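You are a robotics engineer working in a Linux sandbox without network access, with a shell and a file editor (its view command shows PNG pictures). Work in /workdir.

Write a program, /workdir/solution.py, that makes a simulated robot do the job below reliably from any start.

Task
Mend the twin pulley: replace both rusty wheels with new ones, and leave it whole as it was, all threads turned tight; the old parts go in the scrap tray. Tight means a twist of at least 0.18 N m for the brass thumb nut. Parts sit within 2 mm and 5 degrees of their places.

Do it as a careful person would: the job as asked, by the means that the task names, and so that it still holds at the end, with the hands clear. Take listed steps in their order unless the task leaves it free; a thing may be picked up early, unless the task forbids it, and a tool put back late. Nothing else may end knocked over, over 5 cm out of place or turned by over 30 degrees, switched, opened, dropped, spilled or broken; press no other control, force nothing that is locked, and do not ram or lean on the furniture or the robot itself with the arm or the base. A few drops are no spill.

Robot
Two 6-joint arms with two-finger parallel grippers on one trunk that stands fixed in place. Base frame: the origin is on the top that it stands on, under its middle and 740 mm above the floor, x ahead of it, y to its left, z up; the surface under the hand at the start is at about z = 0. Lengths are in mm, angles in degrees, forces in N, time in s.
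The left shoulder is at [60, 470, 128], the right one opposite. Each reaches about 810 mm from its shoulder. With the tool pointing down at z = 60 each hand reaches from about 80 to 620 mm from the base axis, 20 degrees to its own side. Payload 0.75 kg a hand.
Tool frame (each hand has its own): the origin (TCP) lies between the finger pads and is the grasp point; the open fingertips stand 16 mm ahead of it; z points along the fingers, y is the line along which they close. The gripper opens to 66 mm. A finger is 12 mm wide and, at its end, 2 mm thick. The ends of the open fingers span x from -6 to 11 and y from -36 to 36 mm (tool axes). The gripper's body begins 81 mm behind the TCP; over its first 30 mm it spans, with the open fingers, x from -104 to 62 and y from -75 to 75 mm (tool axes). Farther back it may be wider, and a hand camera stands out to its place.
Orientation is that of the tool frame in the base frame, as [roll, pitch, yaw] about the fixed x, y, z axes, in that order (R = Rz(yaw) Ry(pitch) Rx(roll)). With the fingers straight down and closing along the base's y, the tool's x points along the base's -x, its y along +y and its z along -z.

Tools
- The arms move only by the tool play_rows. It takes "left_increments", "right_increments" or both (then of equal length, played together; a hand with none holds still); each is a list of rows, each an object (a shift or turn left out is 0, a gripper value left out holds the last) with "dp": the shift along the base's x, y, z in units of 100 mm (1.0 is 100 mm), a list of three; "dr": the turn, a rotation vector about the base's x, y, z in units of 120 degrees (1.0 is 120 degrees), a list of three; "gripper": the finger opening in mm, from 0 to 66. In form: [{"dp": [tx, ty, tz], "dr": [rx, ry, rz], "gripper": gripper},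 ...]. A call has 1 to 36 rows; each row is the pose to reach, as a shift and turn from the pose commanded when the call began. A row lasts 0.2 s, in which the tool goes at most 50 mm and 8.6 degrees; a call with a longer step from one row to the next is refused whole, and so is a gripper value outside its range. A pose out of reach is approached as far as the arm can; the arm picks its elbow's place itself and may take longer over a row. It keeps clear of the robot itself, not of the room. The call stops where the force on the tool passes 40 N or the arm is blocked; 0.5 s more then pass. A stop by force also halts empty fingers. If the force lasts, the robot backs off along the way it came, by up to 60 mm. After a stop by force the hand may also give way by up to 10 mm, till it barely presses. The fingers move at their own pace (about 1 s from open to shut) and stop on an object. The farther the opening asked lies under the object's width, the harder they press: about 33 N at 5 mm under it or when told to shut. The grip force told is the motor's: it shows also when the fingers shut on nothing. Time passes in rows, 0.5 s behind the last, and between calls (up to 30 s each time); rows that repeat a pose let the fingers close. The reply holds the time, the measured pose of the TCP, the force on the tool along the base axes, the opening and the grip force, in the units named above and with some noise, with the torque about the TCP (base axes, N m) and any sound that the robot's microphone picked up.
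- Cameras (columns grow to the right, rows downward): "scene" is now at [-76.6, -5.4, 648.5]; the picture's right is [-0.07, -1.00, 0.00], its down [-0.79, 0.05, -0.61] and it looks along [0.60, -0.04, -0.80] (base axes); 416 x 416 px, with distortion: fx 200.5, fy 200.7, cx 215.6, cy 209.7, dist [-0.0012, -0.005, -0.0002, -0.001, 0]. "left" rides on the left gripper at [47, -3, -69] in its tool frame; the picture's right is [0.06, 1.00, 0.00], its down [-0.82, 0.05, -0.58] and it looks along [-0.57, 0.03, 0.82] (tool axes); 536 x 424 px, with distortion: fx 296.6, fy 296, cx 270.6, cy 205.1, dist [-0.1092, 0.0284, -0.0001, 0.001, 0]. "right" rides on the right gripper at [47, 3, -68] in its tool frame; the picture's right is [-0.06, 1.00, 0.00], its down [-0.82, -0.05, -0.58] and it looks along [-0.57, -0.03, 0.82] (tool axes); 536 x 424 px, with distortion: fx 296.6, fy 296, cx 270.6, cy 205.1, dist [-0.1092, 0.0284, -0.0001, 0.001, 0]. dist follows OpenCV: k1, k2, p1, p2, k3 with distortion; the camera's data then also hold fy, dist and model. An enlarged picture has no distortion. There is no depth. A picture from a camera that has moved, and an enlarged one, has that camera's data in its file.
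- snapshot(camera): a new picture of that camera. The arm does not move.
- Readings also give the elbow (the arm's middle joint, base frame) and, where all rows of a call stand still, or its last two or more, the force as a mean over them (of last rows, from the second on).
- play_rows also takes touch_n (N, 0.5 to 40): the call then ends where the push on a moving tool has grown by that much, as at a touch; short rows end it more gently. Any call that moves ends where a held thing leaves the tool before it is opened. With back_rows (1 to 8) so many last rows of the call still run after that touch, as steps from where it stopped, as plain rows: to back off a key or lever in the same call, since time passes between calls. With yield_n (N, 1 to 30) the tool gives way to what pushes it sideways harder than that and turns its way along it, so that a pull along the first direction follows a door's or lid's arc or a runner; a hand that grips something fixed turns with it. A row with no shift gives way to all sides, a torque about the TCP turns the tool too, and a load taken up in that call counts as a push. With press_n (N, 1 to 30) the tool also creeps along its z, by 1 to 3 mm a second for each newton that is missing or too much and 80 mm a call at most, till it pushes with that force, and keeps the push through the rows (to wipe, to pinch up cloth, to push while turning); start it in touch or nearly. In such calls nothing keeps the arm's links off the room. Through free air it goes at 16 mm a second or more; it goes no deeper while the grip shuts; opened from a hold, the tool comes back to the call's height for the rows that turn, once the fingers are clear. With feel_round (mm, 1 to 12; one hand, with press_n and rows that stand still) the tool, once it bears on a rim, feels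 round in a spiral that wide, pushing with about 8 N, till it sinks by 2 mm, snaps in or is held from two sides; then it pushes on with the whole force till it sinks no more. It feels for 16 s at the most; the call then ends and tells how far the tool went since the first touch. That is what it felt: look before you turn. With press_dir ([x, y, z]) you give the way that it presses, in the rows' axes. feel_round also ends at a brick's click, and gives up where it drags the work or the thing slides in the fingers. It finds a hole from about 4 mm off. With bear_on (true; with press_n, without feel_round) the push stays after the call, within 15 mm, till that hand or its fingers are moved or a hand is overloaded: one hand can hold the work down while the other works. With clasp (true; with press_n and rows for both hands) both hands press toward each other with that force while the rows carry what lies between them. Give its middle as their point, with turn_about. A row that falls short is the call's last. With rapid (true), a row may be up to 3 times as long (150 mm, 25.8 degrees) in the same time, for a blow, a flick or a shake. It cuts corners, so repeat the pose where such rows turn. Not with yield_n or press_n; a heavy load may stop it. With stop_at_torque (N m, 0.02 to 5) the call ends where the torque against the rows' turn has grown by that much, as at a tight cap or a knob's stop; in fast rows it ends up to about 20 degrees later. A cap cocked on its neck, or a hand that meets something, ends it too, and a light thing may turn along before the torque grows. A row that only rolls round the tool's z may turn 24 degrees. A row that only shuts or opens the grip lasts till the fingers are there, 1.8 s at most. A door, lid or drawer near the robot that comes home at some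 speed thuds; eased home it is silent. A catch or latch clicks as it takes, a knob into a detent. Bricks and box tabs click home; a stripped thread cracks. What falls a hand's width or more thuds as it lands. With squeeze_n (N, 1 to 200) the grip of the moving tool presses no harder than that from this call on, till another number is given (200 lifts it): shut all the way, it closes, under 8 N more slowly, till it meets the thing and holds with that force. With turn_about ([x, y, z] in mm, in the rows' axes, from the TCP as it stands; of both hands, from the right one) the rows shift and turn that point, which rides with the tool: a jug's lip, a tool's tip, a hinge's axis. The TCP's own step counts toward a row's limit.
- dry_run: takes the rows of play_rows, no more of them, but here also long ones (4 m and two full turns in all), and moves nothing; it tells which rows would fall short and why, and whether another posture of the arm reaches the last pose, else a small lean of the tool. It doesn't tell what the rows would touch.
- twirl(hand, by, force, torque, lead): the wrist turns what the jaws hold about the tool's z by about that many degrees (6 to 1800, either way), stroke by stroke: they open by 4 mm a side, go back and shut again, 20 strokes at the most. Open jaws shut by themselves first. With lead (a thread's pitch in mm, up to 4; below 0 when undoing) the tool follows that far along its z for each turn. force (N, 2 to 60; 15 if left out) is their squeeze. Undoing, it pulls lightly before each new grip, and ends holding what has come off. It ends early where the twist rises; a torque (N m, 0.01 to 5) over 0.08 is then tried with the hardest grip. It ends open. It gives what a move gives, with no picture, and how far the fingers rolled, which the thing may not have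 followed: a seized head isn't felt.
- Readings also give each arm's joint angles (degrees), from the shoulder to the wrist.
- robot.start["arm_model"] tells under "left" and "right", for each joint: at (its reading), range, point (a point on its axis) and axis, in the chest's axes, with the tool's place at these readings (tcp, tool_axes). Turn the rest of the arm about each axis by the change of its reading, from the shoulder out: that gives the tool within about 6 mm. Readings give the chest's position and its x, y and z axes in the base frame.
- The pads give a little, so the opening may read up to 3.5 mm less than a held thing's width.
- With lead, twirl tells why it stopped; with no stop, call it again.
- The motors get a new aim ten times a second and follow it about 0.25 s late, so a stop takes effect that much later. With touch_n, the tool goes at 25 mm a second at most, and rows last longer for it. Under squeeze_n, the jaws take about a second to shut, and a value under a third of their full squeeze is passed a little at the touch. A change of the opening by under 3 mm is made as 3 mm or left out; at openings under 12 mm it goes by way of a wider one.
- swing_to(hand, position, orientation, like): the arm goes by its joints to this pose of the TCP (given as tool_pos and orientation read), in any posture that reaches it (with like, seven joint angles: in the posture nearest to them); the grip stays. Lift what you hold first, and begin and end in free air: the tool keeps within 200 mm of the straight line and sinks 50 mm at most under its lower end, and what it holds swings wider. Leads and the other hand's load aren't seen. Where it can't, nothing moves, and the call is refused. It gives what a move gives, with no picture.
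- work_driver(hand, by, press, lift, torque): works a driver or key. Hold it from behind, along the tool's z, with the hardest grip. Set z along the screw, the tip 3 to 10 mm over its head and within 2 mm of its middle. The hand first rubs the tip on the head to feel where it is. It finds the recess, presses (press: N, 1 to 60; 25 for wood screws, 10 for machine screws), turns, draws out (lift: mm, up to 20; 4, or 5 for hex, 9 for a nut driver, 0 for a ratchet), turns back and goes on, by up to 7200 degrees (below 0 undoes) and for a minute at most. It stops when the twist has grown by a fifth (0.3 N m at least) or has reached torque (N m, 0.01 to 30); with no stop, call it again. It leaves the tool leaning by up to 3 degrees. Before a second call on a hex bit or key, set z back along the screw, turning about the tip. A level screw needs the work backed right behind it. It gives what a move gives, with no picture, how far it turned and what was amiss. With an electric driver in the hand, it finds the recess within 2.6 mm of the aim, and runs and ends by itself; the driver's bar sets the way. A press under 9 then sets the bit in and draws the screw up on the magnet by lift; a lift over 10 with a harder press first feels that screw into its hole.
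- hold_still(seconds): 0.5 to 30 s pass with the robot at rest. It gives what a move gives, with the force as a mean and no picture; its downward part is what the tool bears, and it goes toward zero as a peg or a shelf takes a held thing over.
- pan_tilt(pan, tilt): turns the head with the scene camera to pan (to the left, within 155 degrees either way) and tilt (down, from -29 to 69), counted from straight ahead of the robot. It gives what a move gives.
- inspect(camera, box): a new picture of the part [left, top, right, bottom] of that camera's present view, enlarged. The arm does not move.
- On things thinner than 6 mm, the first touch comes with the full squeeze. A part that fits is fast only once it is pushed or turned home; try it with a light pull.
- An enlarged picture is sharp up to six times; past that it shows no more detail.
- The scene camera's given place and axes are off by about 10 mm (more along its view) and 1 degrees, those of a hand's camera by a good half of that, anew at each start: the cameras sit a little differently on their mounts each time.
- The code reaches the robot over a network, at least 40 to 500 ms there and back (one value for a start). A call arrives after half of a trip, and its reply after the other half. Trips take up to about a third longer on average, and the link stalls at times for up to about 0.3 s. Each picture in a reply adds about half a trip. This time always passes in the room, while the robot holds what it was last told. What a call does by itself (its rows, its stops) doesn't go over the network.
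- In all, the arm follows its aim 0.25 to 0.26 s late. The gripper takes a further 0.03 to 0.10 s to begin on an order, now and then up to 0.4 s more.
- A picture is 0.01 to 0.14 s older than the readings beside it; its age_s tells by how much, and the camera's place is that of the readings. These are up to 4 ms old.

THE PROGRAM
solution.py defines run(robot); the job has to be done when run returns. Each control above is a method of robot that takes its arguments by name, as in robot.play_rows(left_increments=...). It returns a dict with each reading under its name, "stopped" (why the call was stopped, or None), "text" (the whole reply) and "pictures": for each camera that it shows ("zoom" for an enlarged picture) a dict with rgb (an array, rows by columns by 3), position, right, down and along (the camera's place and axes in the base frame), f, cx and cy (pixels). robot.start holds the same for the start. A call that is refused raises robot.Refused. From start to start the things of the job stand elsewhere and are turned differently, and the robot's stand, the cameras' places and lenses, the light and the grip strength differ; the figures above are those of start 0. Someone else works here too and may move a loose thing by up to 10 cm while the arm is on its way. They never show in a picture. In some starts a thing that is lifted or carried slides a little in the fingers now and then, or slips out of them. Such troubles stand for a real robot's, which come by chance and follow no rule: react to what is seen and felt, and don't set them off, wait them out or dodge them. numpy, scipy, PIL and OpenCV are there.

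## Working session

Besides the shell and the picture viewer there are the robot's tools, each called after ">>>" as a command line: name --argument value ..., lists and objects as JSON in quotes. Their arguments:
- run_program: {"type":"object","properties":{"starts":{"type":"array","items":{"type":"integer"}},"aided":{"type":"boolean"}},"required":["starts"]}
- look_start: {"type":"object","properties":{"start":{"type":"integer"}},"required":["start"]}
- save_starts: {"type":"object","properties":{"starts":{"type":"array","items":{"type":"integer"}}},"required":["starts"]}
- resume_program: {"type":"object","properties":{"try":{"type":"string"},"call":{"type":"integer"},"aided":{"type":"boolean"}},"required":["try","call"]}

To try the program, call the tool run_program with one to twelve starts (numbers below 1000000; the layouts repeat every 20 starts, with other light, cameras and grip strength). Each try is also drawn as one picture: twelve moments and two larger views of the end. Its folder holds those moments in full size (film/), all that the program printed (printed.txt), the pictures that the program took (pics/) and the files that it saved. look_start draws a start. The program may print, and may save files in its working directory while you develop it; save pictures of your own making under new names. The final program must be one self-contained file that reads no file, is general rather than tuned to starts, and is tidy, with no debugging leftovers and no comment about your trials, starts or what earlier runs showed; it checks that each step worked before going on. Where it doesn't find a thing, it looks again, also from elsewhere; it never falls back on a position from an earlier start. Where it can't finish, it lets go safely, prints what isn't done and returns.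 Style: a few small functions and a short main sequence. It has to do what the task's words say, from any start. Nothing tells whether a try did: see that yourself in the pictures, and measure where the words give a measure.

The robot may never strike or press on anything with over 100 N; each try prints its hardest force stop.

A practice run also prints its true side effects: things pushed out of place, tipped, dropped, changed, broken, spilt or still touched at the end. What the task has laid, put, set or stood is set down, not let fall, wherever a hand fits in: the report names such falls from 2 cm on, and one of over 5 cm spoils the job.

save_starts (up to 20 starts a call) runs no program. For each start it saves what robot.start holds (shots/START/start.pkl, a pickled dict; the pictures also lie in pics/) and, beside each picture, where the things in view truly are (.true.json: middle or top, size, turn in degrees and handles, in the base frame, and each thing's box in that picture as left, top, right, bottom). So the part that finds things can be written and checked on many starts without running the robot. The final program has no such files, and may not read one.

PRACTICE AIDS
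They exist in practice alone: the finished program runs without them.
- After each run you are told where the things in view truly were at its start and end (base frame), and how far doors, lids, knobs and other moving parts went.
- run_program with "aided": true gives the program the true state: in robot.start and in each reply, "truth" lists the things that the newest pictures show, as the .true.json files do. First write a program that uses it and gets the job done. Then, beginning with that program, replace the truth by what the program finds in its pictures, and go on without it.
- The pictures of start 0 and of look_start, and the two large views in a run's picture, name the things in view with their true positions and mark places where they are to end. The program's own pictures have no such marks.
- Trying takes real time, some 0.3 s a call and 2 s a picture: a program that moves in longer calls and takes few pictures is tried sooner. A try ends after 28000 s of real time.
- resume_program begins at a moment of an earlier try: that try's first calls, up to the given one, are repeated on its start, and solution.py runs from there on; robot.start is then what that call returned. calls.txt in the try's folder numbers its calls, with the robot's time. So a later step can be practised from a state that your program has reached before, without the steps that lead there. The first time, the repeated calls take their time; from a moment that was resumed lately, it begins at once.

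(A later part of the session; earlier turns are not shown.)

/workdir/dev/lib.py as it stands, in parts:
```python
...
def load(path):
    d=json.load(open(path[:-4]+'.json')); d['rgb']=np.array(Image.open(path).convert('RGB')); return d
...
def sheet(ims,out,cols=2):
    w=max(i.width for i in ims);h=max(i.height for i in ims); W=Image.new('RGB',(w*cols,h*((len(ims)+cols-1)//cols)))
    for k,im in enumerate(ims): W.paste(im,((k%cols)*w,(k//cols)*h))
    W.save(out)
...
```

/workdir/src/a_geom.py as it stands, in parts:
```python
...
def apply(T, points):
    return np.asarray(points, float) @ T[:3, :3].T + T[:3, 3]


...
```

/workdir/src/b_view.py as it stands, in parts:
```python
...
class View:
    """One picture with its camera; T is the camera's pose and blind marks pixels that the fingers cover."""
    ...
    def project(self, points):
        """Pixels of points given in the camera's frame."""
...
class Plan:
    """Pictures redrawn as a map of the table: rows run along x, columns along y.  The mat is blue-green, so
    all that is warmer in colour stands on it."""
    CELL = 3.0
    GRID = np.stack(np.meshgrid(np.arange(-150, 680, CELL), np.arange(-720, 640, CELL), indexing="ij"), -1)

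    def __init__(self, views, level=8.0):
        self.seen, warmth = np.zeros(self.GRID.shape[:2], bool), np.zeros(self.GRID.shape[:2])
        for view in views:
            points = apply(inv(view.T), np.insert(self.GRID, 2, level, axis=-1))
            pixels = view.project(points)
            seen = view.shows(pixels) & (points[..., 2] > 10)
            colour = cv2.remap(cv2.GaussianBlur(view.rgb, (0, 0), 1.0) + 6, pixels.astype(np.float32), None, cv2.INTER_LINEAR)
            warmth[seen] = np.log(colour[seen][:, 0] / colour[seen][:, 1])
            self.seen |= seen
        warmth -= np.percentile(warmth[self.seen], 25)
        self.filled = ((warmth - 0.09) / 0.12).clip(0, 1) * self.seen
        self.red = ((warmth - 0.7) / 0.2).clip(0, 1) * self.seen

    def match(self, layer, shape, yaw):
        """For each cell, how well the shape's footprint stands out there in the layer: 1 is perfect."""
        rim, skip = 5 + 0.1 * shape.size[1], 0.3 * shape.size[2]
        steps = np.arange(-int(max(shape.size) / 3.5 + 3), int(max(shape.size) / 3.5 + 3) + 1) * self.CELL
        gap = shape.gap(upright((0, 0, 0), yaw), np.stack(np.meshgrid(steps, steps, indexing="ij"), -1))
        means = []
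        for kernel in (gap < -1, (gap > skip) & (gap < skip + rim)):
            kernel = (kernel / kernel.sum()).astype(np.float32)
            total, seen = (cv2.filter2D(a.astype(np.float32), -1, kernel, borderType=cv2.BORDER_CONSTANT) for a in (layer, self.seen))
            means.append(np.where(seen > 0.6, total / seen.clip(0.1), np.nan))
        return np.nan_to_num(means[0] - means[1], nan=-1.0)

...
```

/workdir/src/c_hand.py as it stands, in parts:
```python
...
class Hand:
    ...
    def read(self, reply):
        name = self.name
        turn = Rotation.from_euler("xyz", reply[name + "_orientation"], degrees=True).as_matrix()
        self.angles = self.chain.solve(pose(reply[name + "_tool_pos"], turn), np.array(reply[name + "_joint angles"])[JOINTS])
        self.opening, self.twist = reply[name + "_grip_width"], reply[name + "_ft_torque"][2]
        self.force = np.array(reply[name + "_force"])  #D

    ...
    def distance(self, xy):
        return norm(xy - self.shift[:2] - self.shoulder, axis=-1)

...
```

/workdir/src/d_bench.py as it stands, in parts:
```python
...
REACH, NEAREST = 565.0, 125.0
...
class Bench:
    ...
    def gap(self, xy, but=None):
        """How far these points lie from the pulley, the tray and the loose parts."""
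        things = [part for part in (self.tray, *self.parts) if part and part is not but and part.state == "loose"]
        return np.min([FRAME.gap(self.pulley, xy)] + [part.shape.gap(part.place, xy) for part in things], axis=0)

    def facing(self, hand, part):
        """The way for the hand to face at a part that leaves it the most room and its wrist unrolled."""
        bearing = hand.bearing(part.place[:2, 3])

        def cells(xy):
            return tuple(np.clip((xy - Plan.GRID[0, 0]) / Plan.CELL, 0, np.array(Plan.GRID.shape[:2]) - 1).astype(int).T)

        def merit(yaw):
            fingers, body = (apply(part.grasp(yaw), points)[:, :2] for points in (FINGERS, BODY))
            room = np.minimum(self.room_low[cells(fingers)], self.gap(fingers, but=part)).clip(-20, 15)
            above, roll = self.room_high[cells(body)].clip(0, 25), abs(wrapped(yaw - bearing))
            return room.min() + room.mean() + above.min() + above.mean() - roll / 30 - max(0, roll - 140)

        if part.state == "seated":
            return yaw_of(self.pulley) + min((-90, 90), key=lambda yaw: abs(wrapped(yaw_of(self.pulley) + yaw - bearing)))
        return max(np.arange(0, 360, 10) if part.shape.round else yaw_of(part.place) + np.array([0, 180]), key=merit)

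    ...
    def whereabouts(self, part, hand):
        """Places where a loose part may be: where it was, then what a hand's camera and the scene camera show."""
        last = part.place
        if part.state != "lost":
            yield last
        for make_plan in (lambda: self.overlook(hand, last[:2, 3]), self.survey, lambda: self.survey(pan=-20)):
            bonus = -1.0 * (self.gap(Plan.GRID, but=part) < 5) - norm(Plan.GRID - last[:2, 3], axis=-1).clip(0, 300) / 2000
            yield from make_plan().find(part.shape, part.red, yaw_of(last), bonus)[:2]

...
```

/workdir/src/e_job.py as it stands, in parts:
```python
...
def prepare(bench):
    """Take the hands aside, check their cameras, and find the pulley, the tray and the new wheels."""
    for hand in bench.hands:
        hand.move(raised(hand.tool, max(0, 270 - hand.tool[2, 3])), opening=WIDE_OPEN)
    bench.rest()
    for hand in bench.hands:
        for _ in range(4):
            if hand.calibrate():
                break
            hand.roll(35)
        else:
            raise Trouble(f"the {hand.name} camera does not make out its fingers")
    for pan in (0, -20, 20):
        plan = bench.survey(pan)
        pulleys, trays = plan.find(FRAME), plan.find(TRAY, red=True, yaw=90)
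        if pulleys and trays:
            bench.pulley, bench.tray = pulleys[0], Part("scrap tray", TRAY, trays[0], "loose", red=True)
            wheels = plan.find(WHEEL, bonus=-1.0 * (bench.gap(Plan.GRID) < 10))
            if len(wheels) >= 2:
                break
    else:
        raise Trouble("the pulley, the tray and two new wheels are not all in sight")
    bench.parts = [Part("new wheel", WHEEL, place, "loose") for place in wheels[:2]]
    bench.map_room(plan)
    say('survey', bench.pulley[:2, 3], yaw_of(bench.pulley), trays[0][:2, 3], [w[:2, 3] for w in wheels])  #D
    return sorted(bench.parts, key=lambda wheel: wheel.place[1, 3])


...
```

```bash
    """Roll the open hand back over the nut for a stroke that way round, and measure the nut's height."""
    facing = hand.bearing(nut.place[:2, 3]) - way * STROKE / 2
    hand.move(raised(nut.grasp(facing), 7), opening=nut.opening)
    off = measure(bench, hand, bench.sight(hand), nut)
    if off is None:
        nut.state = "lost"
        raise Trouble("the brass thumb nut is not on its thread")
    nut.place = raised(nut.place, off[2, 3])
    say('nut height', nut.place[2, 3], off[:2, 3], SPY.true('nut'))  #D
    return facing


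def unscrew(bench, nut):
    """Turn the nut off stroke by stroke, pulling on it lightly, and set it aside."""
    hand = bench.hand_for(nut.place[:2, 3])
    go_over(bench, hand, nut.place[:2, 3], yaw_of(bench.pulley), nut.opening)
    for _ in range(14):
        facing = wind_back(bench, hand, nut, 1)
        hand.settle(nut.grasp(facing))
        hand.take(nut, facing)
        low = hand.tool[2, 3]
        hand.move(raised(hand.tool, 8), pressing=True)
        hand.roll(STROKE)
        say('stroke', hand.tool[2, 3] - low, hand.force, hand.twist)  #D
        if hand.tool[2, 3] > low + 3.5:
            hand.move(raised(hand.tool, 6), pressing=True)
        if hand.tool[2, 3] > low + 8:
            nut.state = "held"
            hand.rise()
            return park(bench, hand)
        hand.release()
    raise Trouble("the brass thumb nut does not come off")


def screw_on(bench, hand):
    """Start the held nut on the stud, run it down and tighten it."""
    nut = hand.part
    xy = apply(bench.pulley, nut.seat)[:2]
    seat = thread(bench, hand, STUD_TOP, 1.2)
    hand.roll(hand.bearing(xy) + STROKE / 2 - yaw_of(seat), pace=12)
    bench.sight(hand); say('backed', (inv(seat) @ hand.tool @ hand.held)[:3, 3], hand.force, hand.angles[5])  #D
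    hand.roll(-STROKE, pace=12)
    bench.sight(hand); say('started', (inv(seat) @ hand.tool @ hand.held)[:3, 3], hand.force, hand.angles[5])  #D
    nut.state, nut.place = "seated", upright((*xy, (hand.tool @ hand.held)[2, 3]))
    hand.release()
    for _ in range(12):
        facing = wind_back(bench, hand, nut, -1)
        hand.settle(nut.grasp(facing))
        left = (nut.place[2, 3] - seat[2, 3]) / PITCH * 360
        if left < 200:
            break
        hand.take(nut, facing, squeeze=12)
        hand.move(raised(hand.tool, -2), pressing=True)
        hand.roll(-min(STROKE, left - 120))
        say('stroke', hand.force, hand.twist)  #D
        hand.release()
    hand.take(nut, facing, squeeze=8)
    for k in range(30):  #D
        hand.roll(-10, pace=5); say('twist', round(hand.angles[5], 1), round(hand.lead[5], 2), hand.twist)  #D
    hand.release()
    hand.rise()


# ---------------------------------------------------------------- the job

def mend(bench):
    new_wheels = prepare(bench)
    nut = seated_part(bench, "brass thumb nut", NUT, (0, 0, 57))
    cover = seated_part(bench, "cover plate", COVER, (0, 0, 49))
    collars = [seated_part(bench, "steel collar", COLLAR, (0, y, 40)) for y in (-PIN_Y, PIN_Y)]
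    old_wheels = [seated_part(bench, "rusty wheel", WHEEL, (0, y, 28), red=True) for y in (-PIN_Y, PIN_Y)]
    for new, old in zip(new_wheels, old_wheels):
        new.seat = old.seat

    unscrew(bench, nut)
    for part in (cover, *collars):
        bring(bench, part, part.place[:2, 3], park)
    for wheel in old_wheels:
        bring(bench, wheel, bench.tray.place[:2, 3], scrap)
    for part in (*new_wheels, *collars, cover):
        bring(bench, part, apply(bench.pulley, part.seat)[:2], mount)
    bring(bench, nut, bench.pulley[:2, 3], screw_on)
    bench.rest()


def run(robot):
    mend(Bench(robot))
EOF
cat > dev/harness.py <<'EOF'


# ======== development harness
import pickle as _pk, time as _time
np.set_printoptions(precision=1,suppress=True,linewidth=200)
class Spy:
    def __init__(s,robot):
        s._r=robot; s.start=robot.start; s.Refused=robot.Refused; s.log=[]; s.truth=robot.start.get('truth'); s.last=robot.start
    def __getattr__(s,name):
        def call(**k):
            r=getattr(s._r,name)(**k)
            e=dict(r); e['pictures']={c:{a:b for a,b in p.items() if a!='rgb'} for c,p in r.get('pictures',{}).items()}
            s.log.append((name,k,e)); s.truth=r.get('truth',s.truth)
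            if 't' in r: s.last=r
            for l in r['text'].split('\n'):
                if 'sound' in l or 'heard' in l: say('SOUND',l)
            return r
        return call
    def true(s,name): return [(t['centre'],t['tilt']) for t in s.truth or [] if name in t['name'] and 'centre' in t]
NOTES=[]; LINES=[]
_run=run
def run(robot):
    global SPY
    SPY=Spy(robot)
    try: _run(SPY)
    finally:
        _pk.dump(dict(start={k:v for k,v in robot.start.items() if k!='pictures'},log=SPY.log,notes=NOTES),open('log.pkl','wb'))
        open('say.txt','w').write('\n'.join(LINES)+'\n')
def say(*a): LINES.append(f'[{len(SPY.log)}] '+' '.join(f'{x:.2f}' if isinstance(x,float) else str(x) for x in a))
_print=print
def print(*a): say('PRINT',*a); _print(f'[{len(SPY.log)}]',*a)
def trace(what,view,shape,T,agree,new,old):
    d=inv(old)@new; name=[k for k,v in globals().items() if v is shape][0]
    NOTES.append(dict(call=len(SPY.log),what=what,shape=name,T=T,agree=agree,new=new,old=old))
    say('  ~',what,round(agree,2),d[:3,3],rotvec(d[:3,:3]))
EOF
cat > build.sh <<'EOF'
#!/bin/bash
cd /workdir
if [ "$1" = final ]; then cat src/[a-z]_*.py | grep -v '#D$' > solution.py; else cat src/[a-z]_*.py dev/harness.py $1 > solution.py; fi
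python3 -c "import ast;ast.parse(open('solution.py').read())" && wc -l solution.py
EOF
chmod +x build.sh; ./build.sh
cat > dev/lib.py <<'EOF'
import json,pickle,sys,glob,os
from PIL import Image, ImageDraw
for _f in sorted(glob.glob('/workdir/src/[a-z]_*.py')): exec(open(_f).read())
def say(*a): pass
def trace(*a): pass
np.set_printoptions(precision=2,suppress=True,linewidth=200)
def load(path):
    d=json.load(open(path[:-4]+'.json')); d['rgb']=np.array(Image.open(path).convert('RGB')); return d
def overlay(v,items,scale=2,gamma=0.6,box=None,text=''):
    im=Image.fromarray((255*(v.rgb/255)**gamma).astype(np.uint8)); im=im.resize((int(im.width*scale),int(im.height*scale)),Image.BICUBIC); d=ImageDraw.Draw(im); r=1 if scale>=2 else .6
    for pts,T,c in items:
        for u,w in v.project(apply(T,pts[:,:3])):
            u,w=(u+.5)*scale-.5,(w+.5)*scale-.5; d.ellipse([u-r,w-r,u+r,w+r],fill=c)
    if box is not None: im=im.crop([b*scale for b in box])
    ImageDraw.Draw(im).text((3,3),text,fill=(255,255,0)); return im
def sheet(ims,out,cols=2):
    w=max(i.width for i in ims);h=max(i.height for i in ims); W=Image.new('RGB',(w*cols,h*((len(ims)+cols-1)//cols)))
    for k,im in enumerate(ims): W.paste(im,((k%cols)*w,(k//cols)*h))
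    W.save(out)
class Run:
    def __init__(s,d):
        s.dir=glob.glob('/workdir/runs/'+d+'*')[0]; s.__dict__.update(pickle.load(open(s.dir+'/log.pkl','rb')))
        files=sorted([f for f in glob.glob(s.dir+'/pics/*.png') if not os.path.basename(f).startswith('000_')],key=lambda f:int(os.path.basename(f).split('_')[0]))
        s.pics=dict(zip([i+1 for i,(n,k,r) in enumerate(s.log) if n in('snapshot','inspect')],files))
    def view(s,c): return View(load(s.pics[c]))
    def show(s,c,**k):
        v=s.view(c); N=[n for n in s.notes if n['call']==c]
        return overlay(v,[(v.visible(globals()[n['shape']],n['T'],()),n['T'],(0,255,0) if n['shape']=='FRAME' else (255,0,255)) for n in N],text=f"{c} "+' '.join(f"{n['what']} {n['agree']:.2f}" for n in N),**k)
EOF
cat > dev/show.py <<'EOF'
exec(open('/workdir/dev/lib.py').read())
# show.py run cols scale calls...
R=Run(sys.argv[1]); sheet([R.show(int(c),scale=float(sys.argv[3])) for c in sys.argv[4:]],'/workdir/dev/m.png',int(sys.argv[2]))
EOF
cat > dev/t_scene.py <<'EOF'
exec(open('/workdir/dev/lib.py').read())
import time
np.set_printoptions(precision=0)
class Rb: pass
ims=[]
for i in range(20):
    s=pickle.load(open(f'/workdir/shots/{i}/start.pkl','rb')); r=Rb(); r.start=s; b=Bench(r)
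    tr=json.load(open(f'/workdir/shots/{i}/pics/000_scene.true.json'))['things']
    g=lambda n:[np.array(t['centre'][:2]) for t in tr if n in t['name'] and 'centre' in t]
    t0=time.time(); plan=Plan([View(s['pictures']['scene'])])
    P,T=plan.find(FRAME),plan.find(TRAY,red=True,yaw=90)
    b.pulley,b.tray=P[0],Part('tray',TRAY,T[0],'loose'); Wh=plan.find(WHEEL,bonus=-1.0*(b.gap(Plan.GRID)<10))
    print(i,len(P),P[0][:2,3]-g('cover')[0],round(yaw_of(P[0])),len(T),T[0][:2,3]-g('tray')[0],round(yaw_of(T[0])),[min((w[:2,3]-x for x in g('new')),key=norm) for w in Wh],round(time.time()-t0,1))
EOF
python3 dev/t_scene.py
```

```text
[[-175.0, 175.0], [-104.0, 70.0], [0.0, 0.0], [2.0, 178.0], [-175.0, 175.0], [-105.0, 126.0], [-175.0, 175.0]]
1048 solution.py
0 4 [ 7. 11.] 0 1 [ 5. 13.] 90 [array([0., 4.]), array([ 9., -5.]), array([ -69., -434.]), array([165., 379.])] 2.1
1 4 [10. -8.] 0 1 [8. 0.] 90 [array([ 11., -11.]), array([-5.,  3.]), array([391., 471.]), array([439., 483.])] 2.0
2 4 [6. 6.] -3 1 [ 7. 20.] 90 [array([-1.,  9.]), array([359., -20.]), array([8., 1.]), array([ 323., -152.])] 2.1
3 4 [-6. -4.] 3 1 [-17.  -2.] 90 [array([-11.,  -6.]), array([  0., -12.]), array([ 405., -321.]), array([ 105., -432.])] 2.1
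4 4 [20. -3.] 0 1 [18. 14.] 90 [array([ 9., -2.]), array([3., 5.]), array([ 261., -226.]), array([ 66., 137.])] 2.0
5 4 [ 4. -2.] 3 1 [-1.  6.] 90 [array([323.,  23.]), array([-1.,  2.]), array([ 0., -1.]), array([-318.,  611.])] 2.0
6 4 [ 5. 23.] 0 1 [ 9. 34.] 90 [array([303., 515.]), array([ 6., 14.]), array([503., 510.]), array([-16.,  15.])] 2.0
7 4 [13. 13.] 0 1 [17. 18.] 90 [array([16., -6.]), array([400.,   0.]), array([0., 5.]), array([406.,  63.])] 2.1
8 4 [12. -7.] 3 1 [ 7. 10.] 90 [array([ 2., -2.]), array([  8., -14.]), array([ 461., -230.]), array([218.,  43.])] 2.1
9 4 [23.  0.] 0 1 [21. 14.] 90 [array([329., 477.]), array([ 16., -17.]), array([20., -9.]), array([ 269., -147.])] 2.1
10 4 [2. 5.] 3 1 [3. 7.] 90 [array([-4.,  1.]), array([-4.,  2.]), array([ 95., 281.]), array([-256., -191.])] 2.2
11 4 [ 3. 20.] 0 1 [10. 22.] 90 [array([10., 29.]), array([15., 20.]), array([364.,  47.]), array([319.,  59.])] 2.3
12 4 [14. 10.] 0 1 [9. 9.] 90 [array([-3., 12.]), array([16., -2.]), array([327., 495.])] 2.2
13 4 [6. 3.] 0 1 [13. 11.] 90 [array([387., 523.]), array([-204., -363.]), array([ 6., -9.]), array([ 15., -14.])] 2.3
14 4 [-11.   0.] 3 1 [-4. 11.] 90 [array([-16.,   3.]), array([-18.,   4.]), array([ 239., -174.]), array([264., -62.])] 2.3
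15 4 [-2. -2.] 0 1 [-1. 12.] 90 [array([514., 464.]), array([-8.,  2.]), array([514., 317.]), array([-23.,   8.])] 2.3
16 4 [13. 17.] -3 1 [11. 25.] 90 [array([11., 11.]), array([ 9., 22.]), array([-223., -223.]), array([173., 398.])] 2.3
17 4 [-306.   18.] -90 1 [ 4. -4.] 90 [array([ 4., -5.]), array([11., -4.]), array([286., 271.]), array([331., 322.])] 2.3
18 4 [ -8. -11.] 0 1 [-7.  0.] 90 [array([-22.,   1.]), array([524., 446.]), array([ -7., -10.]), array([134.,  37.])] 2.3
19 4 [ 5. 23.] 0 1 [ 6. 16.] 90 [array([ 7., 28.]), array([ 1., 29.]), array([ -50., -304.]), array([208., 353.])] 2.3
```

```bash
cd /workdir && python3 - <<'EOF'
b=open('src/b_view.py').read()
b=b.replace('''        for kernel in (gap < -1, (gap > skip) & (gap < skip + rim)):''','''        for kernel, layer in ((gap < -1, layer), ((gap > skip) & (gap < skip + rim), self.filled)):''')
b=b.replace("np.where(seen > 0.6, total","np.where(seen > 0.5, total")
open('src/b_view.py','w').write(b)
EOF
wc -l src/*; python3 dev/t_scene.py | sed 's/array//g'
```

```text
  161 src/a_geom.py
  152 src/b_view.py
  229 src/c_hand.py
  176 src/d_bench.py
  295 src/e_job.py
 1013 total
0 4 [ 7. 11.] 0 1 [ 5. 13.] 90 [([0., 4.]), ([ 9., -5.]), ([ -87., -437.]), ([ 378., -431.])] 2.3
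1 4 [10. -8.] 0 1 [8. 0.] 90 [([ 11., -11.]), ([-5.,  3.]), ([391., 471.]), ([391., 855.])] 2.2
2 4 [6. 6.] -3 1 [10. 20.] 90 [([-1.,  9.]), ([359., -20.]), ([8., 1.]), ([  77., -308.])] 2.3
3 4 [-6. -4.] 3 1 [-17.  -2.] 90 [([ 417., -324.]), ([-11.,  -6.]), ([  0., -12.]), ([  66., -435.])] 2.4
4 4 [20. -3.] 0 1 [18. 14.] 90 [([ 9., -2.]), ([3., 5.]), ([ 273., -229.]), ([ 66., 137.])] 2.4
5 4 [ 4. -2.] 3 1 [-1.  6.] 90 [([323.,  23.]), ([-1.,  2.]), ([ 0., -1.]), ([453., 671.])] 2.4
6 4 [ 5. 23.] 0 1 [ 9. 34.] 87 [([309., 512.]), ([ 6., 14.]), ([503., 510.]), ([-16.,  15.])] 2.4
7 4 [13. 13.] 0 1 [17. 18.] 90 [([418.,  60.]), ([16., -6.]), ([400.,   0.]), ([0., 5.])] 2.5
8 4 [12. -7.] 3 1 [ 7. 10.] 90 [([ 473., -233.]), ([ 2., -2.]), ([  89., -419.]), ([ 443., -413.])] 2.5
9 4 [23.  0.] 0 1 [21. 14.] 87 [([329., 477.]), ([ 16., -17.]), ([20., -9.]), ([-230., -365.])] 2.5
10 4 [2. 5.] 3 1 [3. 7.] 90 [([-4.,  1.]), ([-4.,  2.]), ([ 95., 281.]), ([-256., -191.])] 2.5
11 4 [ 3. 20.] 0 1 [10. 22.] 90 [([10., 29.]), ([15., 20.]), ([367.,  47.]), ([322.,  56.])] 2.5
12 4 [14. 10.] 0 1 [9. 9.] 90 [([-3., 12.]), ([16., -2.]), ([405., 603.]), ([-89., 751.])] 2.4
13 4 [6. 3.] 0 1 [13. 11.] 90 [([387., 523.]), ([-207., -366.]), ([ 6., -9.]), ([ 15., -14.])] 2.4
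14 4 [-11.   0.] 3 1 [-4. 11.] 90 [([-16.,   3.]), ([-18.,   4.]), ([ 251., -174.]), ([264., -62.])] 2.3
15 4 [-2. -2.] 0 1 [-1. 12.] 90 [([523., 467.]), ([-8.,  2.]), ([523., 317.]), ([-23.,   8.])] 2.2
16 4 [13. 17.] -3 1 [11. 25.] 90 [([11., 11.]), ([ 9., 22.]), ([-285., -197.]), ([-223., -223.])] 2.3
17 4 [-306.   18.] -90 1 [ 4. -4.] 90 [([ 4., -5.]), ([11., -4.]), ([-310., -421.]), ([286., 271.])] 2.3
18 4 [ -8. -11.] 0 1 [-7.  0.] 90 [([-22.,   1.]), ([524., 446.]), ([ -7., -10.]), ([ 32., 683.])] 2.3
19 4 [ 5. 23.] 0 1 [ 6. 16.] 90 [([ 7., 28.]), ([ 1., 29.]), ([ -50., -304.]), ([208., 353.])] 2.4
```

```bash
cd /workdir && cat > dev/t2.py <<'EOF'
exec(open('/workdir/dev/lib.py').read())
ims=[]
for i in (3,5,7,13,17,18):
    s=pickle.load(open(f'/workdir/shots/{i}/start.pkl','rb')); v=View(s['pictures']['scene']); plan=Plan([v])
    px=v.project(apply(inv(v.T),np.insert(Plan.GRID,2,8,axis=-1))); rgb=cv2.remap(v.rgb,px.astype(np.float32),None,cv2.INTER_LINEAR)
    im=np.vstack([rgb,np.stack([plan.filled*255,plan.filled*(1-plan.red)*255,plan.filled*(1-plan.red)*255],-1)[::1]])
    ims.append(Image.fromarray(np.vstack([im[:len(rgb)][::-1,::-1],im[len(rgb):][::-1,::-1]]).astype(np.uint8)))
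sheet(ims,'/workdir/dev/m.png',3)
EOF
python3 dev/t2.py
```

```text
(no output)
```

View /workdir/dev/m.png

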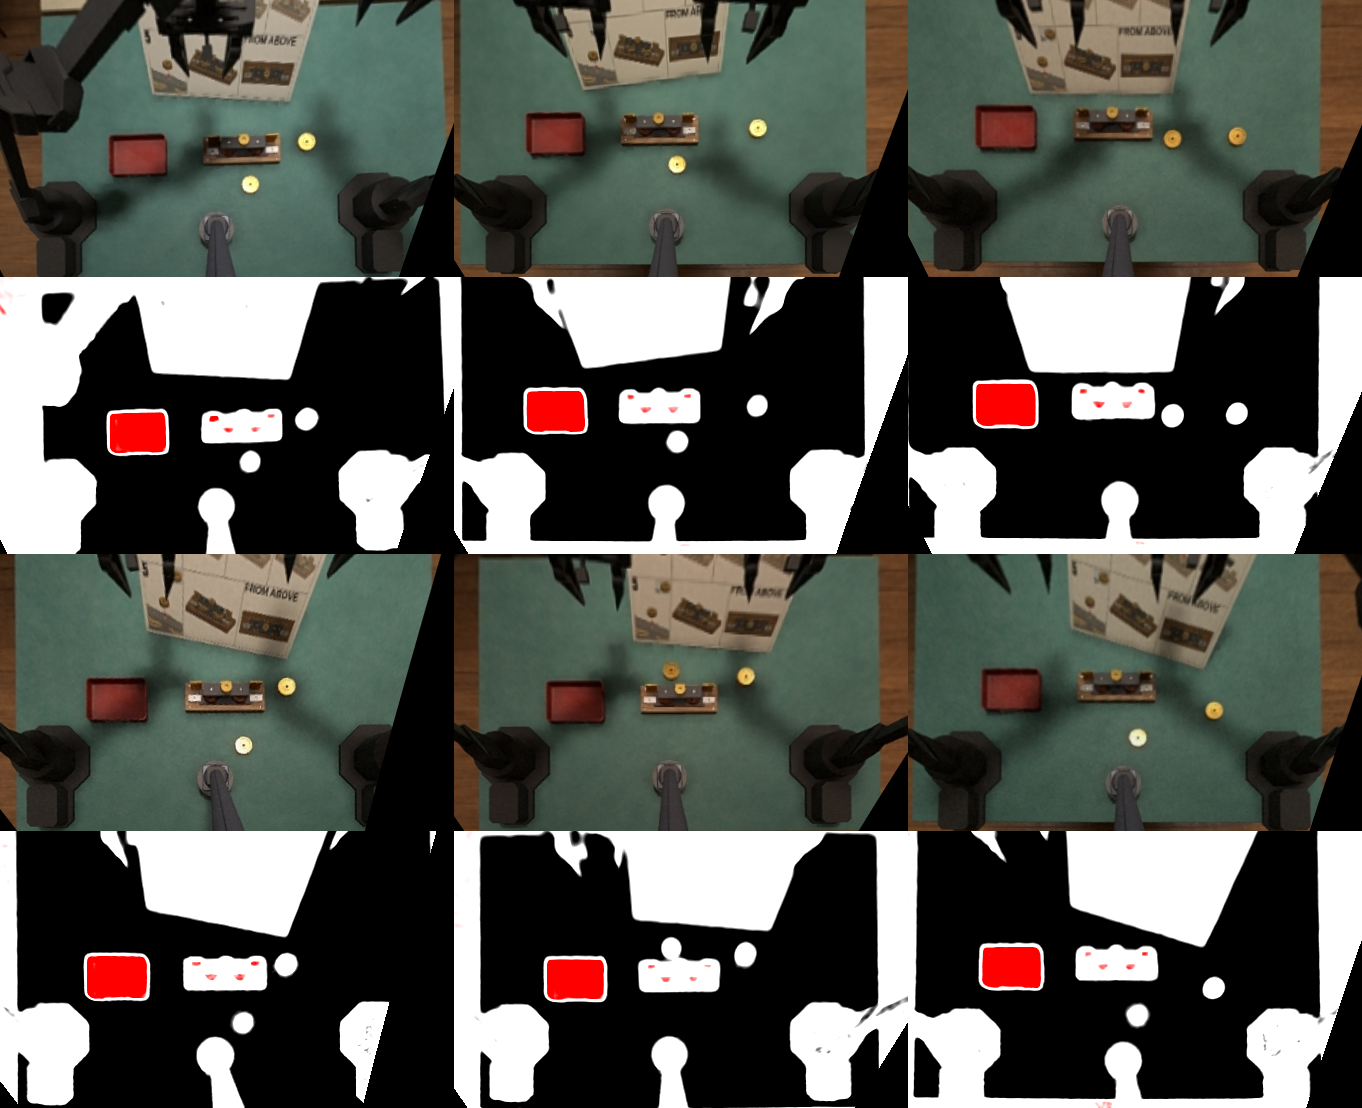

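```bash
cd /workdir && python3 - <<'EOF'
b=open('src/b_view.py').read()
b=b.replace('''        warmth -= np.percentile''','''        self.seen &= (self.GRID[..., 0] > 55) | (abs(self.GRID[..., 1]) > 65)
        warmth -= np.percentile''')
b=b.replace('''all that is warmer in colour stands on it."""''','''all that is warmer in colour stands on it.  The robot's own mast is left out."""''')
open('src/b_view.py','w').write(b)
d=open('src/d_bench.py').read()
d=d.replace('''    def facing(self, hand, part):''','''    def unexplained(self, but=None):
        """For the cells of a map: 0 where a hand reaches and no other known thing lies, else -1."""
        far = np.min([hand.distance(Plan.GRID) for hand in self.hands], axis=0)
        return -1.0 * ((self.gap(Plan.GRID, but) < 5) | (far < NEAREST) | (far > REACH + 25))

    def facing(self, hand, part):''')
d=d.replace("bonus = -1.0 * (self.gap(Plan.GRID, but=part) < 5) - norm","bonus = self.unexplained(but=part) - norm")
open('src/d_bench.py','w').write(d)
e=open('src/e_job.py').read()
e=e.replace("bonus=-1.0 * (bench.gap(Plan.GRID) < 10)","bonus=bench.unexplained()")
open('src/e_job.py','w').write(e)
EOF
sed -i 's/bonus=-1.0\*(b.gap(Plan.GRID)<10)/bonus=b.unexplained()/' dev/t_scene.py; python3 dev/t_scene.py | sed 's/array//g' | cut -c1-110; ./build.sh
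```

```text
0 4 [ 7. 11.] 0 1 [ 5. 13.] 90 [([0., 4.]), ([ 9., -5.]), ([ -87., -437.]), ([-273.,  301.])] 2.2
1 4 [10. -8.] 0 1 [8. 0.] 90 [([ 11., -11.]), ([-5.,  3.]), ([391., 855.]), ([388., 471.])] 2.1
2 4 [6. 6.] -3 1 [10. 20.] 90 [([-1.,  9.]), ([8., 1.]), ([  77., -308.]), ([335., -14.])] 2.2
3 4 [-6. -4.] 3 1 [-17.  -2.] 90 [([-11.,  -6.]), ([  0., -12.]), ([  66., -435.]), ([-138., -363.])] 2.2
4 4 [20. -3.] 0 1 [18. 14.] 90 [([ 9., -2.]), ([3., 5.]), ([ 66., 137.])] 2.2
5 4 [ 4. -2.] 3 1 [-1.  6.] 90 [([-1.,  2.]), ([ 0., -1.]), ([-249.,  668.]), ([324., 671.])] 2.1
6 4 [ 5. 23.] 0 1 [ 9. 34.] 87 [([ 6., 14.]), ([-16.,  15.]), ([491., 501.]), ([ 90., 317.])] 2.1
7 4 [13. 13.] 0 1 [17. 18.] 90 [([16., -6.]), ([0., 5.]), ([-381.,  245.]), ([-381.,   65.])] 2.0
8 4 [12. -7.] 3 1 [ 7. 10.] 90 [([ 2., -2.]), ([  89., -419.]), ([  8., -14.]), ([ 143., -422.])] 2.0
9 4 [20.  3.] 0 1 [21. 14.] 87 [([ 16., -17.]), ([20., -9.]), ([-230., -365.]), ([ 269., -147.])] 2.0
10 4 [2. 5.] 3 1 [3. 7.] 90 [([-4.,  1.]), ([-4.,  2.]), ([ 95., 281.]), ([-256., -191.])] 2.0
11 4 [ 3. 20.] 0 1 [10. 22.] 90 [([10., 29.]), ([15., 20.]), ([322.,  56.]), ([301., -73.])] 2.0
12 4 [14. 10.] 0 1 [9. 9.] 90 [([-3., 12.]), ([16., -2.]), ([-89., 751.]), ([ 85., 751.])] 2.1
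13 4 [6. 3.] 0 1 [13. 11.] 90 [([-207., -366.]), ([ 6., -9.]), ([ 15., -14.]), ([-210.,  693.])] 2.1
14 4 [-11.   0.] 3 1 [-4. 11.] 90 [([-16.,   3.]), ([-18.,   4.]), ([264., -62.]), ([-568.,  174.])] 2.2
15 4 [-2. -2.] 0 1 [-1. 12.] 90 [([-8.,  2.]), ([-293., -124.]), ([-290.,   68.]), ([-23.,   8.])] 2.1
16 4 [13. 17.] -3 1 [11. 25.] 90 [([11., 11.]), ([ 9., 22.]), ([-285., -197.]), ([-223., -223.])] 2.2
17 4 [ 0. -6.] 0 1 [ 4. -4.] 90 [([ 4., -5.]), ([11., -4.]), ([-310., -421.]), ([283., 271.])] 2.1
18 4 [ -8. -11.] 0 1 [-7.  0.] 90 [([-22.,   1.]), ([ -7., -10.]), ([-283.,  -52.]), ([ 32., 683.])] 2.1
19 4 [ 8. 23.] 0 1 [ 6. 16.] 90 [([ 7., 28.]), ([ 1., 29.]), ([ -47., -313.]), ([208., 353.])] 2.2
1054 solution.py
```

>>> run_program --starts '[100,101]' --aided true

```text
start 100: the program crashed; ended at 48 s after 35 calls; force stops 0; side effects: none; picture: runs/012_start100/film.png
truly, at the start (base frame, mm): new wheel middle [276.0, -268.0, 6.0], turned -166.0 degrees; new wheel middle [141.0, -208.0, 6.0], turned -126.0 degrees; pulley cover plate middle [290.0, -80.0, 53.0], turned -90.0 degrees; brass thumb nut middle [290.0, -80.0, 64.0], turned -90.0 degrees; rusty wheel middle [290.0, -40.0, 34.0], turned -90.0 degrees; rusty wheel middle [290.0, -120.0, 34.0], turned -90.0 degrees; scrap tray top [280.0, 230.0, 4.0], turned -90.0 degrees; leaflet middle [529.0, -85.0, 133.0], turned -88.0 degrees; scrap tray middle [280.0, 230.0, 14.0], turned -90.0 degrees
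truly, at the end (base frame, mm): new wheel middle [276.0, -268.0, 6.0], turned -166.0 degrees; new wheel middle [141.0, -208.0, 6.0], turned -126.0 degrees; pulley cover plate middle [290.0, -80.0, 53.0], turned -90.0 degrees; brass thumb nut middle [290.0, -80.0, 66.0], turned -157.0 degrees; rusty wheel middle [290.0, -40.0, 34.0], turned -90.0 degrees; rusty wheel middle [290.0, -120.0, 34.0], turned -90.0 degrees; scrap tray top [280.0, 230.0, 4.0], turned -90.0 degrees; leaflet middle [529.0, -85.0, 133.0], turned -88.0 degrees; scrap tray middle [280.0, 230.0, 14.0], turned -90.0 degrees
Traceback (most recent call last):
  File "solution.py", line 1044, in run
    try: _run(SPY)
         ~~~~^^^^^
  File "solution.py", line 1019, in run
    mend(Bench(robot))
    ~~~~^^^^^^^^^^^^^^
  File "solution.py", line 1007, in mend
    unscrew(bench, nut)
    ~~~~~~~^^^^^^^^^^^^
  File "solution.py", line 961, in unscrew
    hand.rise()
    ~~~~~~~~~^^
  File "solution.py", line 529, in rise
    self.move(raised(self.tool, HOVER - self.tool[2, 3]), pace)
    ~~~~~~~~~^^^^^^^^^^^^^^^^^^^^^^^^^^^^^^^^^^^^^^^^^^^^^^^^^^
  File "solution.py", line 494, in move
    self.drive(path, rapid=True, **options)
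    ~~~~~~~~~~^^^^^^^^^^^^^^^^^^^^^^^^^^^^^
  File "solution.py", line 478, in drive
    reply = self.play(steps, **options)
  File "solution.py", line 464, in play
    reply = self.call("play_rows", **{self.name + "_increments": rows}, **options)
  File "solution.py", line 450, in call
    raise Trouble(f"the {part.name} slipped out of the {self.name} hand")
<run_path>.Trouble: the brass thumb nut slipped out of the right hand

start 101: the program crashed; ended at 575 s after 564 calls; force stops 7, the hardest at 56 N; side effects: sp nut on the floor; picture: runs/012_start101/film.png
truly, at the start (base frame, mm): new wheel middle [301.0, -316.0, 6.0], turned 97.0 degrees; new wheel middle [221.0, -216.0, 6.0], turned 111.0 degrees; pulley cover plate middle [290.0, 20.0, 53.0], turned -90.0 degrees; brass thumb nut middle [290.0, 20.0, 64.0], turned -90.0 degrees; rusty wheel middle [290.0, 60.0, 34.0], turned -90.0 degrees; rusty wheel middle [290.0, -20.0, 34.0], turned -90.0 degrees; scrap tray top [280.0, 330.0, 4.0], turned -90.0 degrees; leaflet middle [569.0, -46.0, 133.0], turned -91.0 degrees; scrap tray middle [280.0, 330.0, 14.0], turned -90.0 degrees
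truly, at the end (base frame, mm): new wheel middle [290.0, -20.0, 34.0], turned 168.0 degrees; new wheel middle [290.0, 60.0, 34.0], turned 138.0 degrees; pulley cover plate middle [290.0, 20.0, 53.0], turned -90.0 degrees; rusty wheel middle [272.0, 375.0, 10.0], turned -86.0 degrees; rusty wheel middle [273.0, 298.0, 10.0], turned -96.0 degrees; scrap tray top [280.0, 329.0, 4.0], turned -90.0 degrees; scrap tray middle [280.0, 329.0, 14.0], turned -90.0 degrees
opped: stopped in row 1 (right hand): the force on the tool passed its limit at 49 N (the readings are from after the stop); the commanded pose is now the measured one; trying again
[222] the right arm was stopped: stopped in row 1 (right hand): the force on the tool passed its limit at 40 N (the readings are from after the stop); the commanded pose is now the measured one; trying again
[223] the right arm was stopped: stopped in row 5 (right hand): the held thing left the tool; the commanded pose is now the measured one; trying again
[230] the right arm was stopped: stopped in row 1 (right hand): the force on the tool passed its limit at 46 N (the readings are from after the stop); the commanded pose is now the measured one; trying again
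[269] the right arm was stopped: stopped in row 1 (right hand): the force on the tool passed its limit at 56 N (the readings are from after the stop); the commanded pose is now the measured one; trying again
[278] the right arm was stopped: stopped in row 1 (right hand): the force on the tool passed its limit at 48 N (the readings are from after the stop); the commanded pose is now the measured one; trying again
[444] the left arm was stopped: stopped in row 1 (left hand): the force on the tool passed its limit at 48 N (the readings are from after the stop); the commanded pose is now the measured one; trying again
[478] the brass thumb nut slipped out of the left hand; trying again
[496] the brass thumb nut is nowhere to be seen; trying again
[513] the brass thumb nut is nowhere to be seen; trying again
[530] the brass thumb nut is nowhere to be seen; trying again
[547] the brass thumb nut is nowhere to be seen; trying again
[564] the brass thumb nut is nowhere to be seen; trying again
Traceback (most recent call last):
  File "solution.py", line 1044, in run
    try: _run(SPY)
         ~~~~^^^^^
  File "solution.py", line 1019, in run
    mend(Bench(robot))
    ~~~~^^^^^^^^^^^^^^
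  File "solution.py", line 1014, in mend
    bring(bench, nut, bench.pulley[:2, 3], screw_on)
    ~~~~~^^^^^^^^^^^^^^^^^^^^^^^^^^^^^^^^^^^^^^^^^^^
  File "solution.py", line 924, in bring
    raise Trouble(f"the {part.name} could not be put where it belongs")
<run_path>.Trouble: the brass thumb nut could not be put where it belongs
```

```bash
cd /workdir; cat runs/012_start100/say.txt | cut -c1-150 | head -230
```

```text
[5] mount left 1.00 [ 51.6  -5.9 -65. ]
[6] mount right 1.00 [ 54.4  -1.4 -77.2]
[13] survey [285. -75.] 0.00 [285. 234.] [array([ 144., -204.]), array([ 273., -261.]), array([  24., -693.]), array([438., 102.])]
[15]   ~ frame 0.74 [ 5.4 -3.  -5.6] [-0.   0.3  0.4]
[17]   ~ frame 0.96 [0.2 0.2 0.2] [-0.   0.  -0.1]
[17]   ~ measure brass thumb nut 0.75 [-0.7  0.  -0.7] [-0.2 -1.4 -0. ]
[17] nut height 56.28 [-0.7  0. ] [([290.0, -80.0, 64.0], 0)]
[20] take brass thumb nut 28.40 [ 0.5 -0.4 18.4]
[22] stroke 2.70 [-0.4  1.7 -9. ] -0.05
[25]   ~ frame 0.96 [ 0.2 -0.1  0.2] [-0. -0.  0.]
[25]   ~ measure brass thumb nut 0.78 [-0.8  0.3  0.9] [-0.  -1.2  0. ]
[25] nut height 57.13 [-0.8  0.3] [([290.0, -80.0, 65.0], 0)]
[31] take brass thumb nut 28.80 [-1.1 -0.5 19.6]
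[33] stroke 5.80 [  0.3   3.8 -13.8] -0.06
[35] stopped stopped in row 2 (right hand): the held thing left the tool; the commanded pose is now the measured one
```

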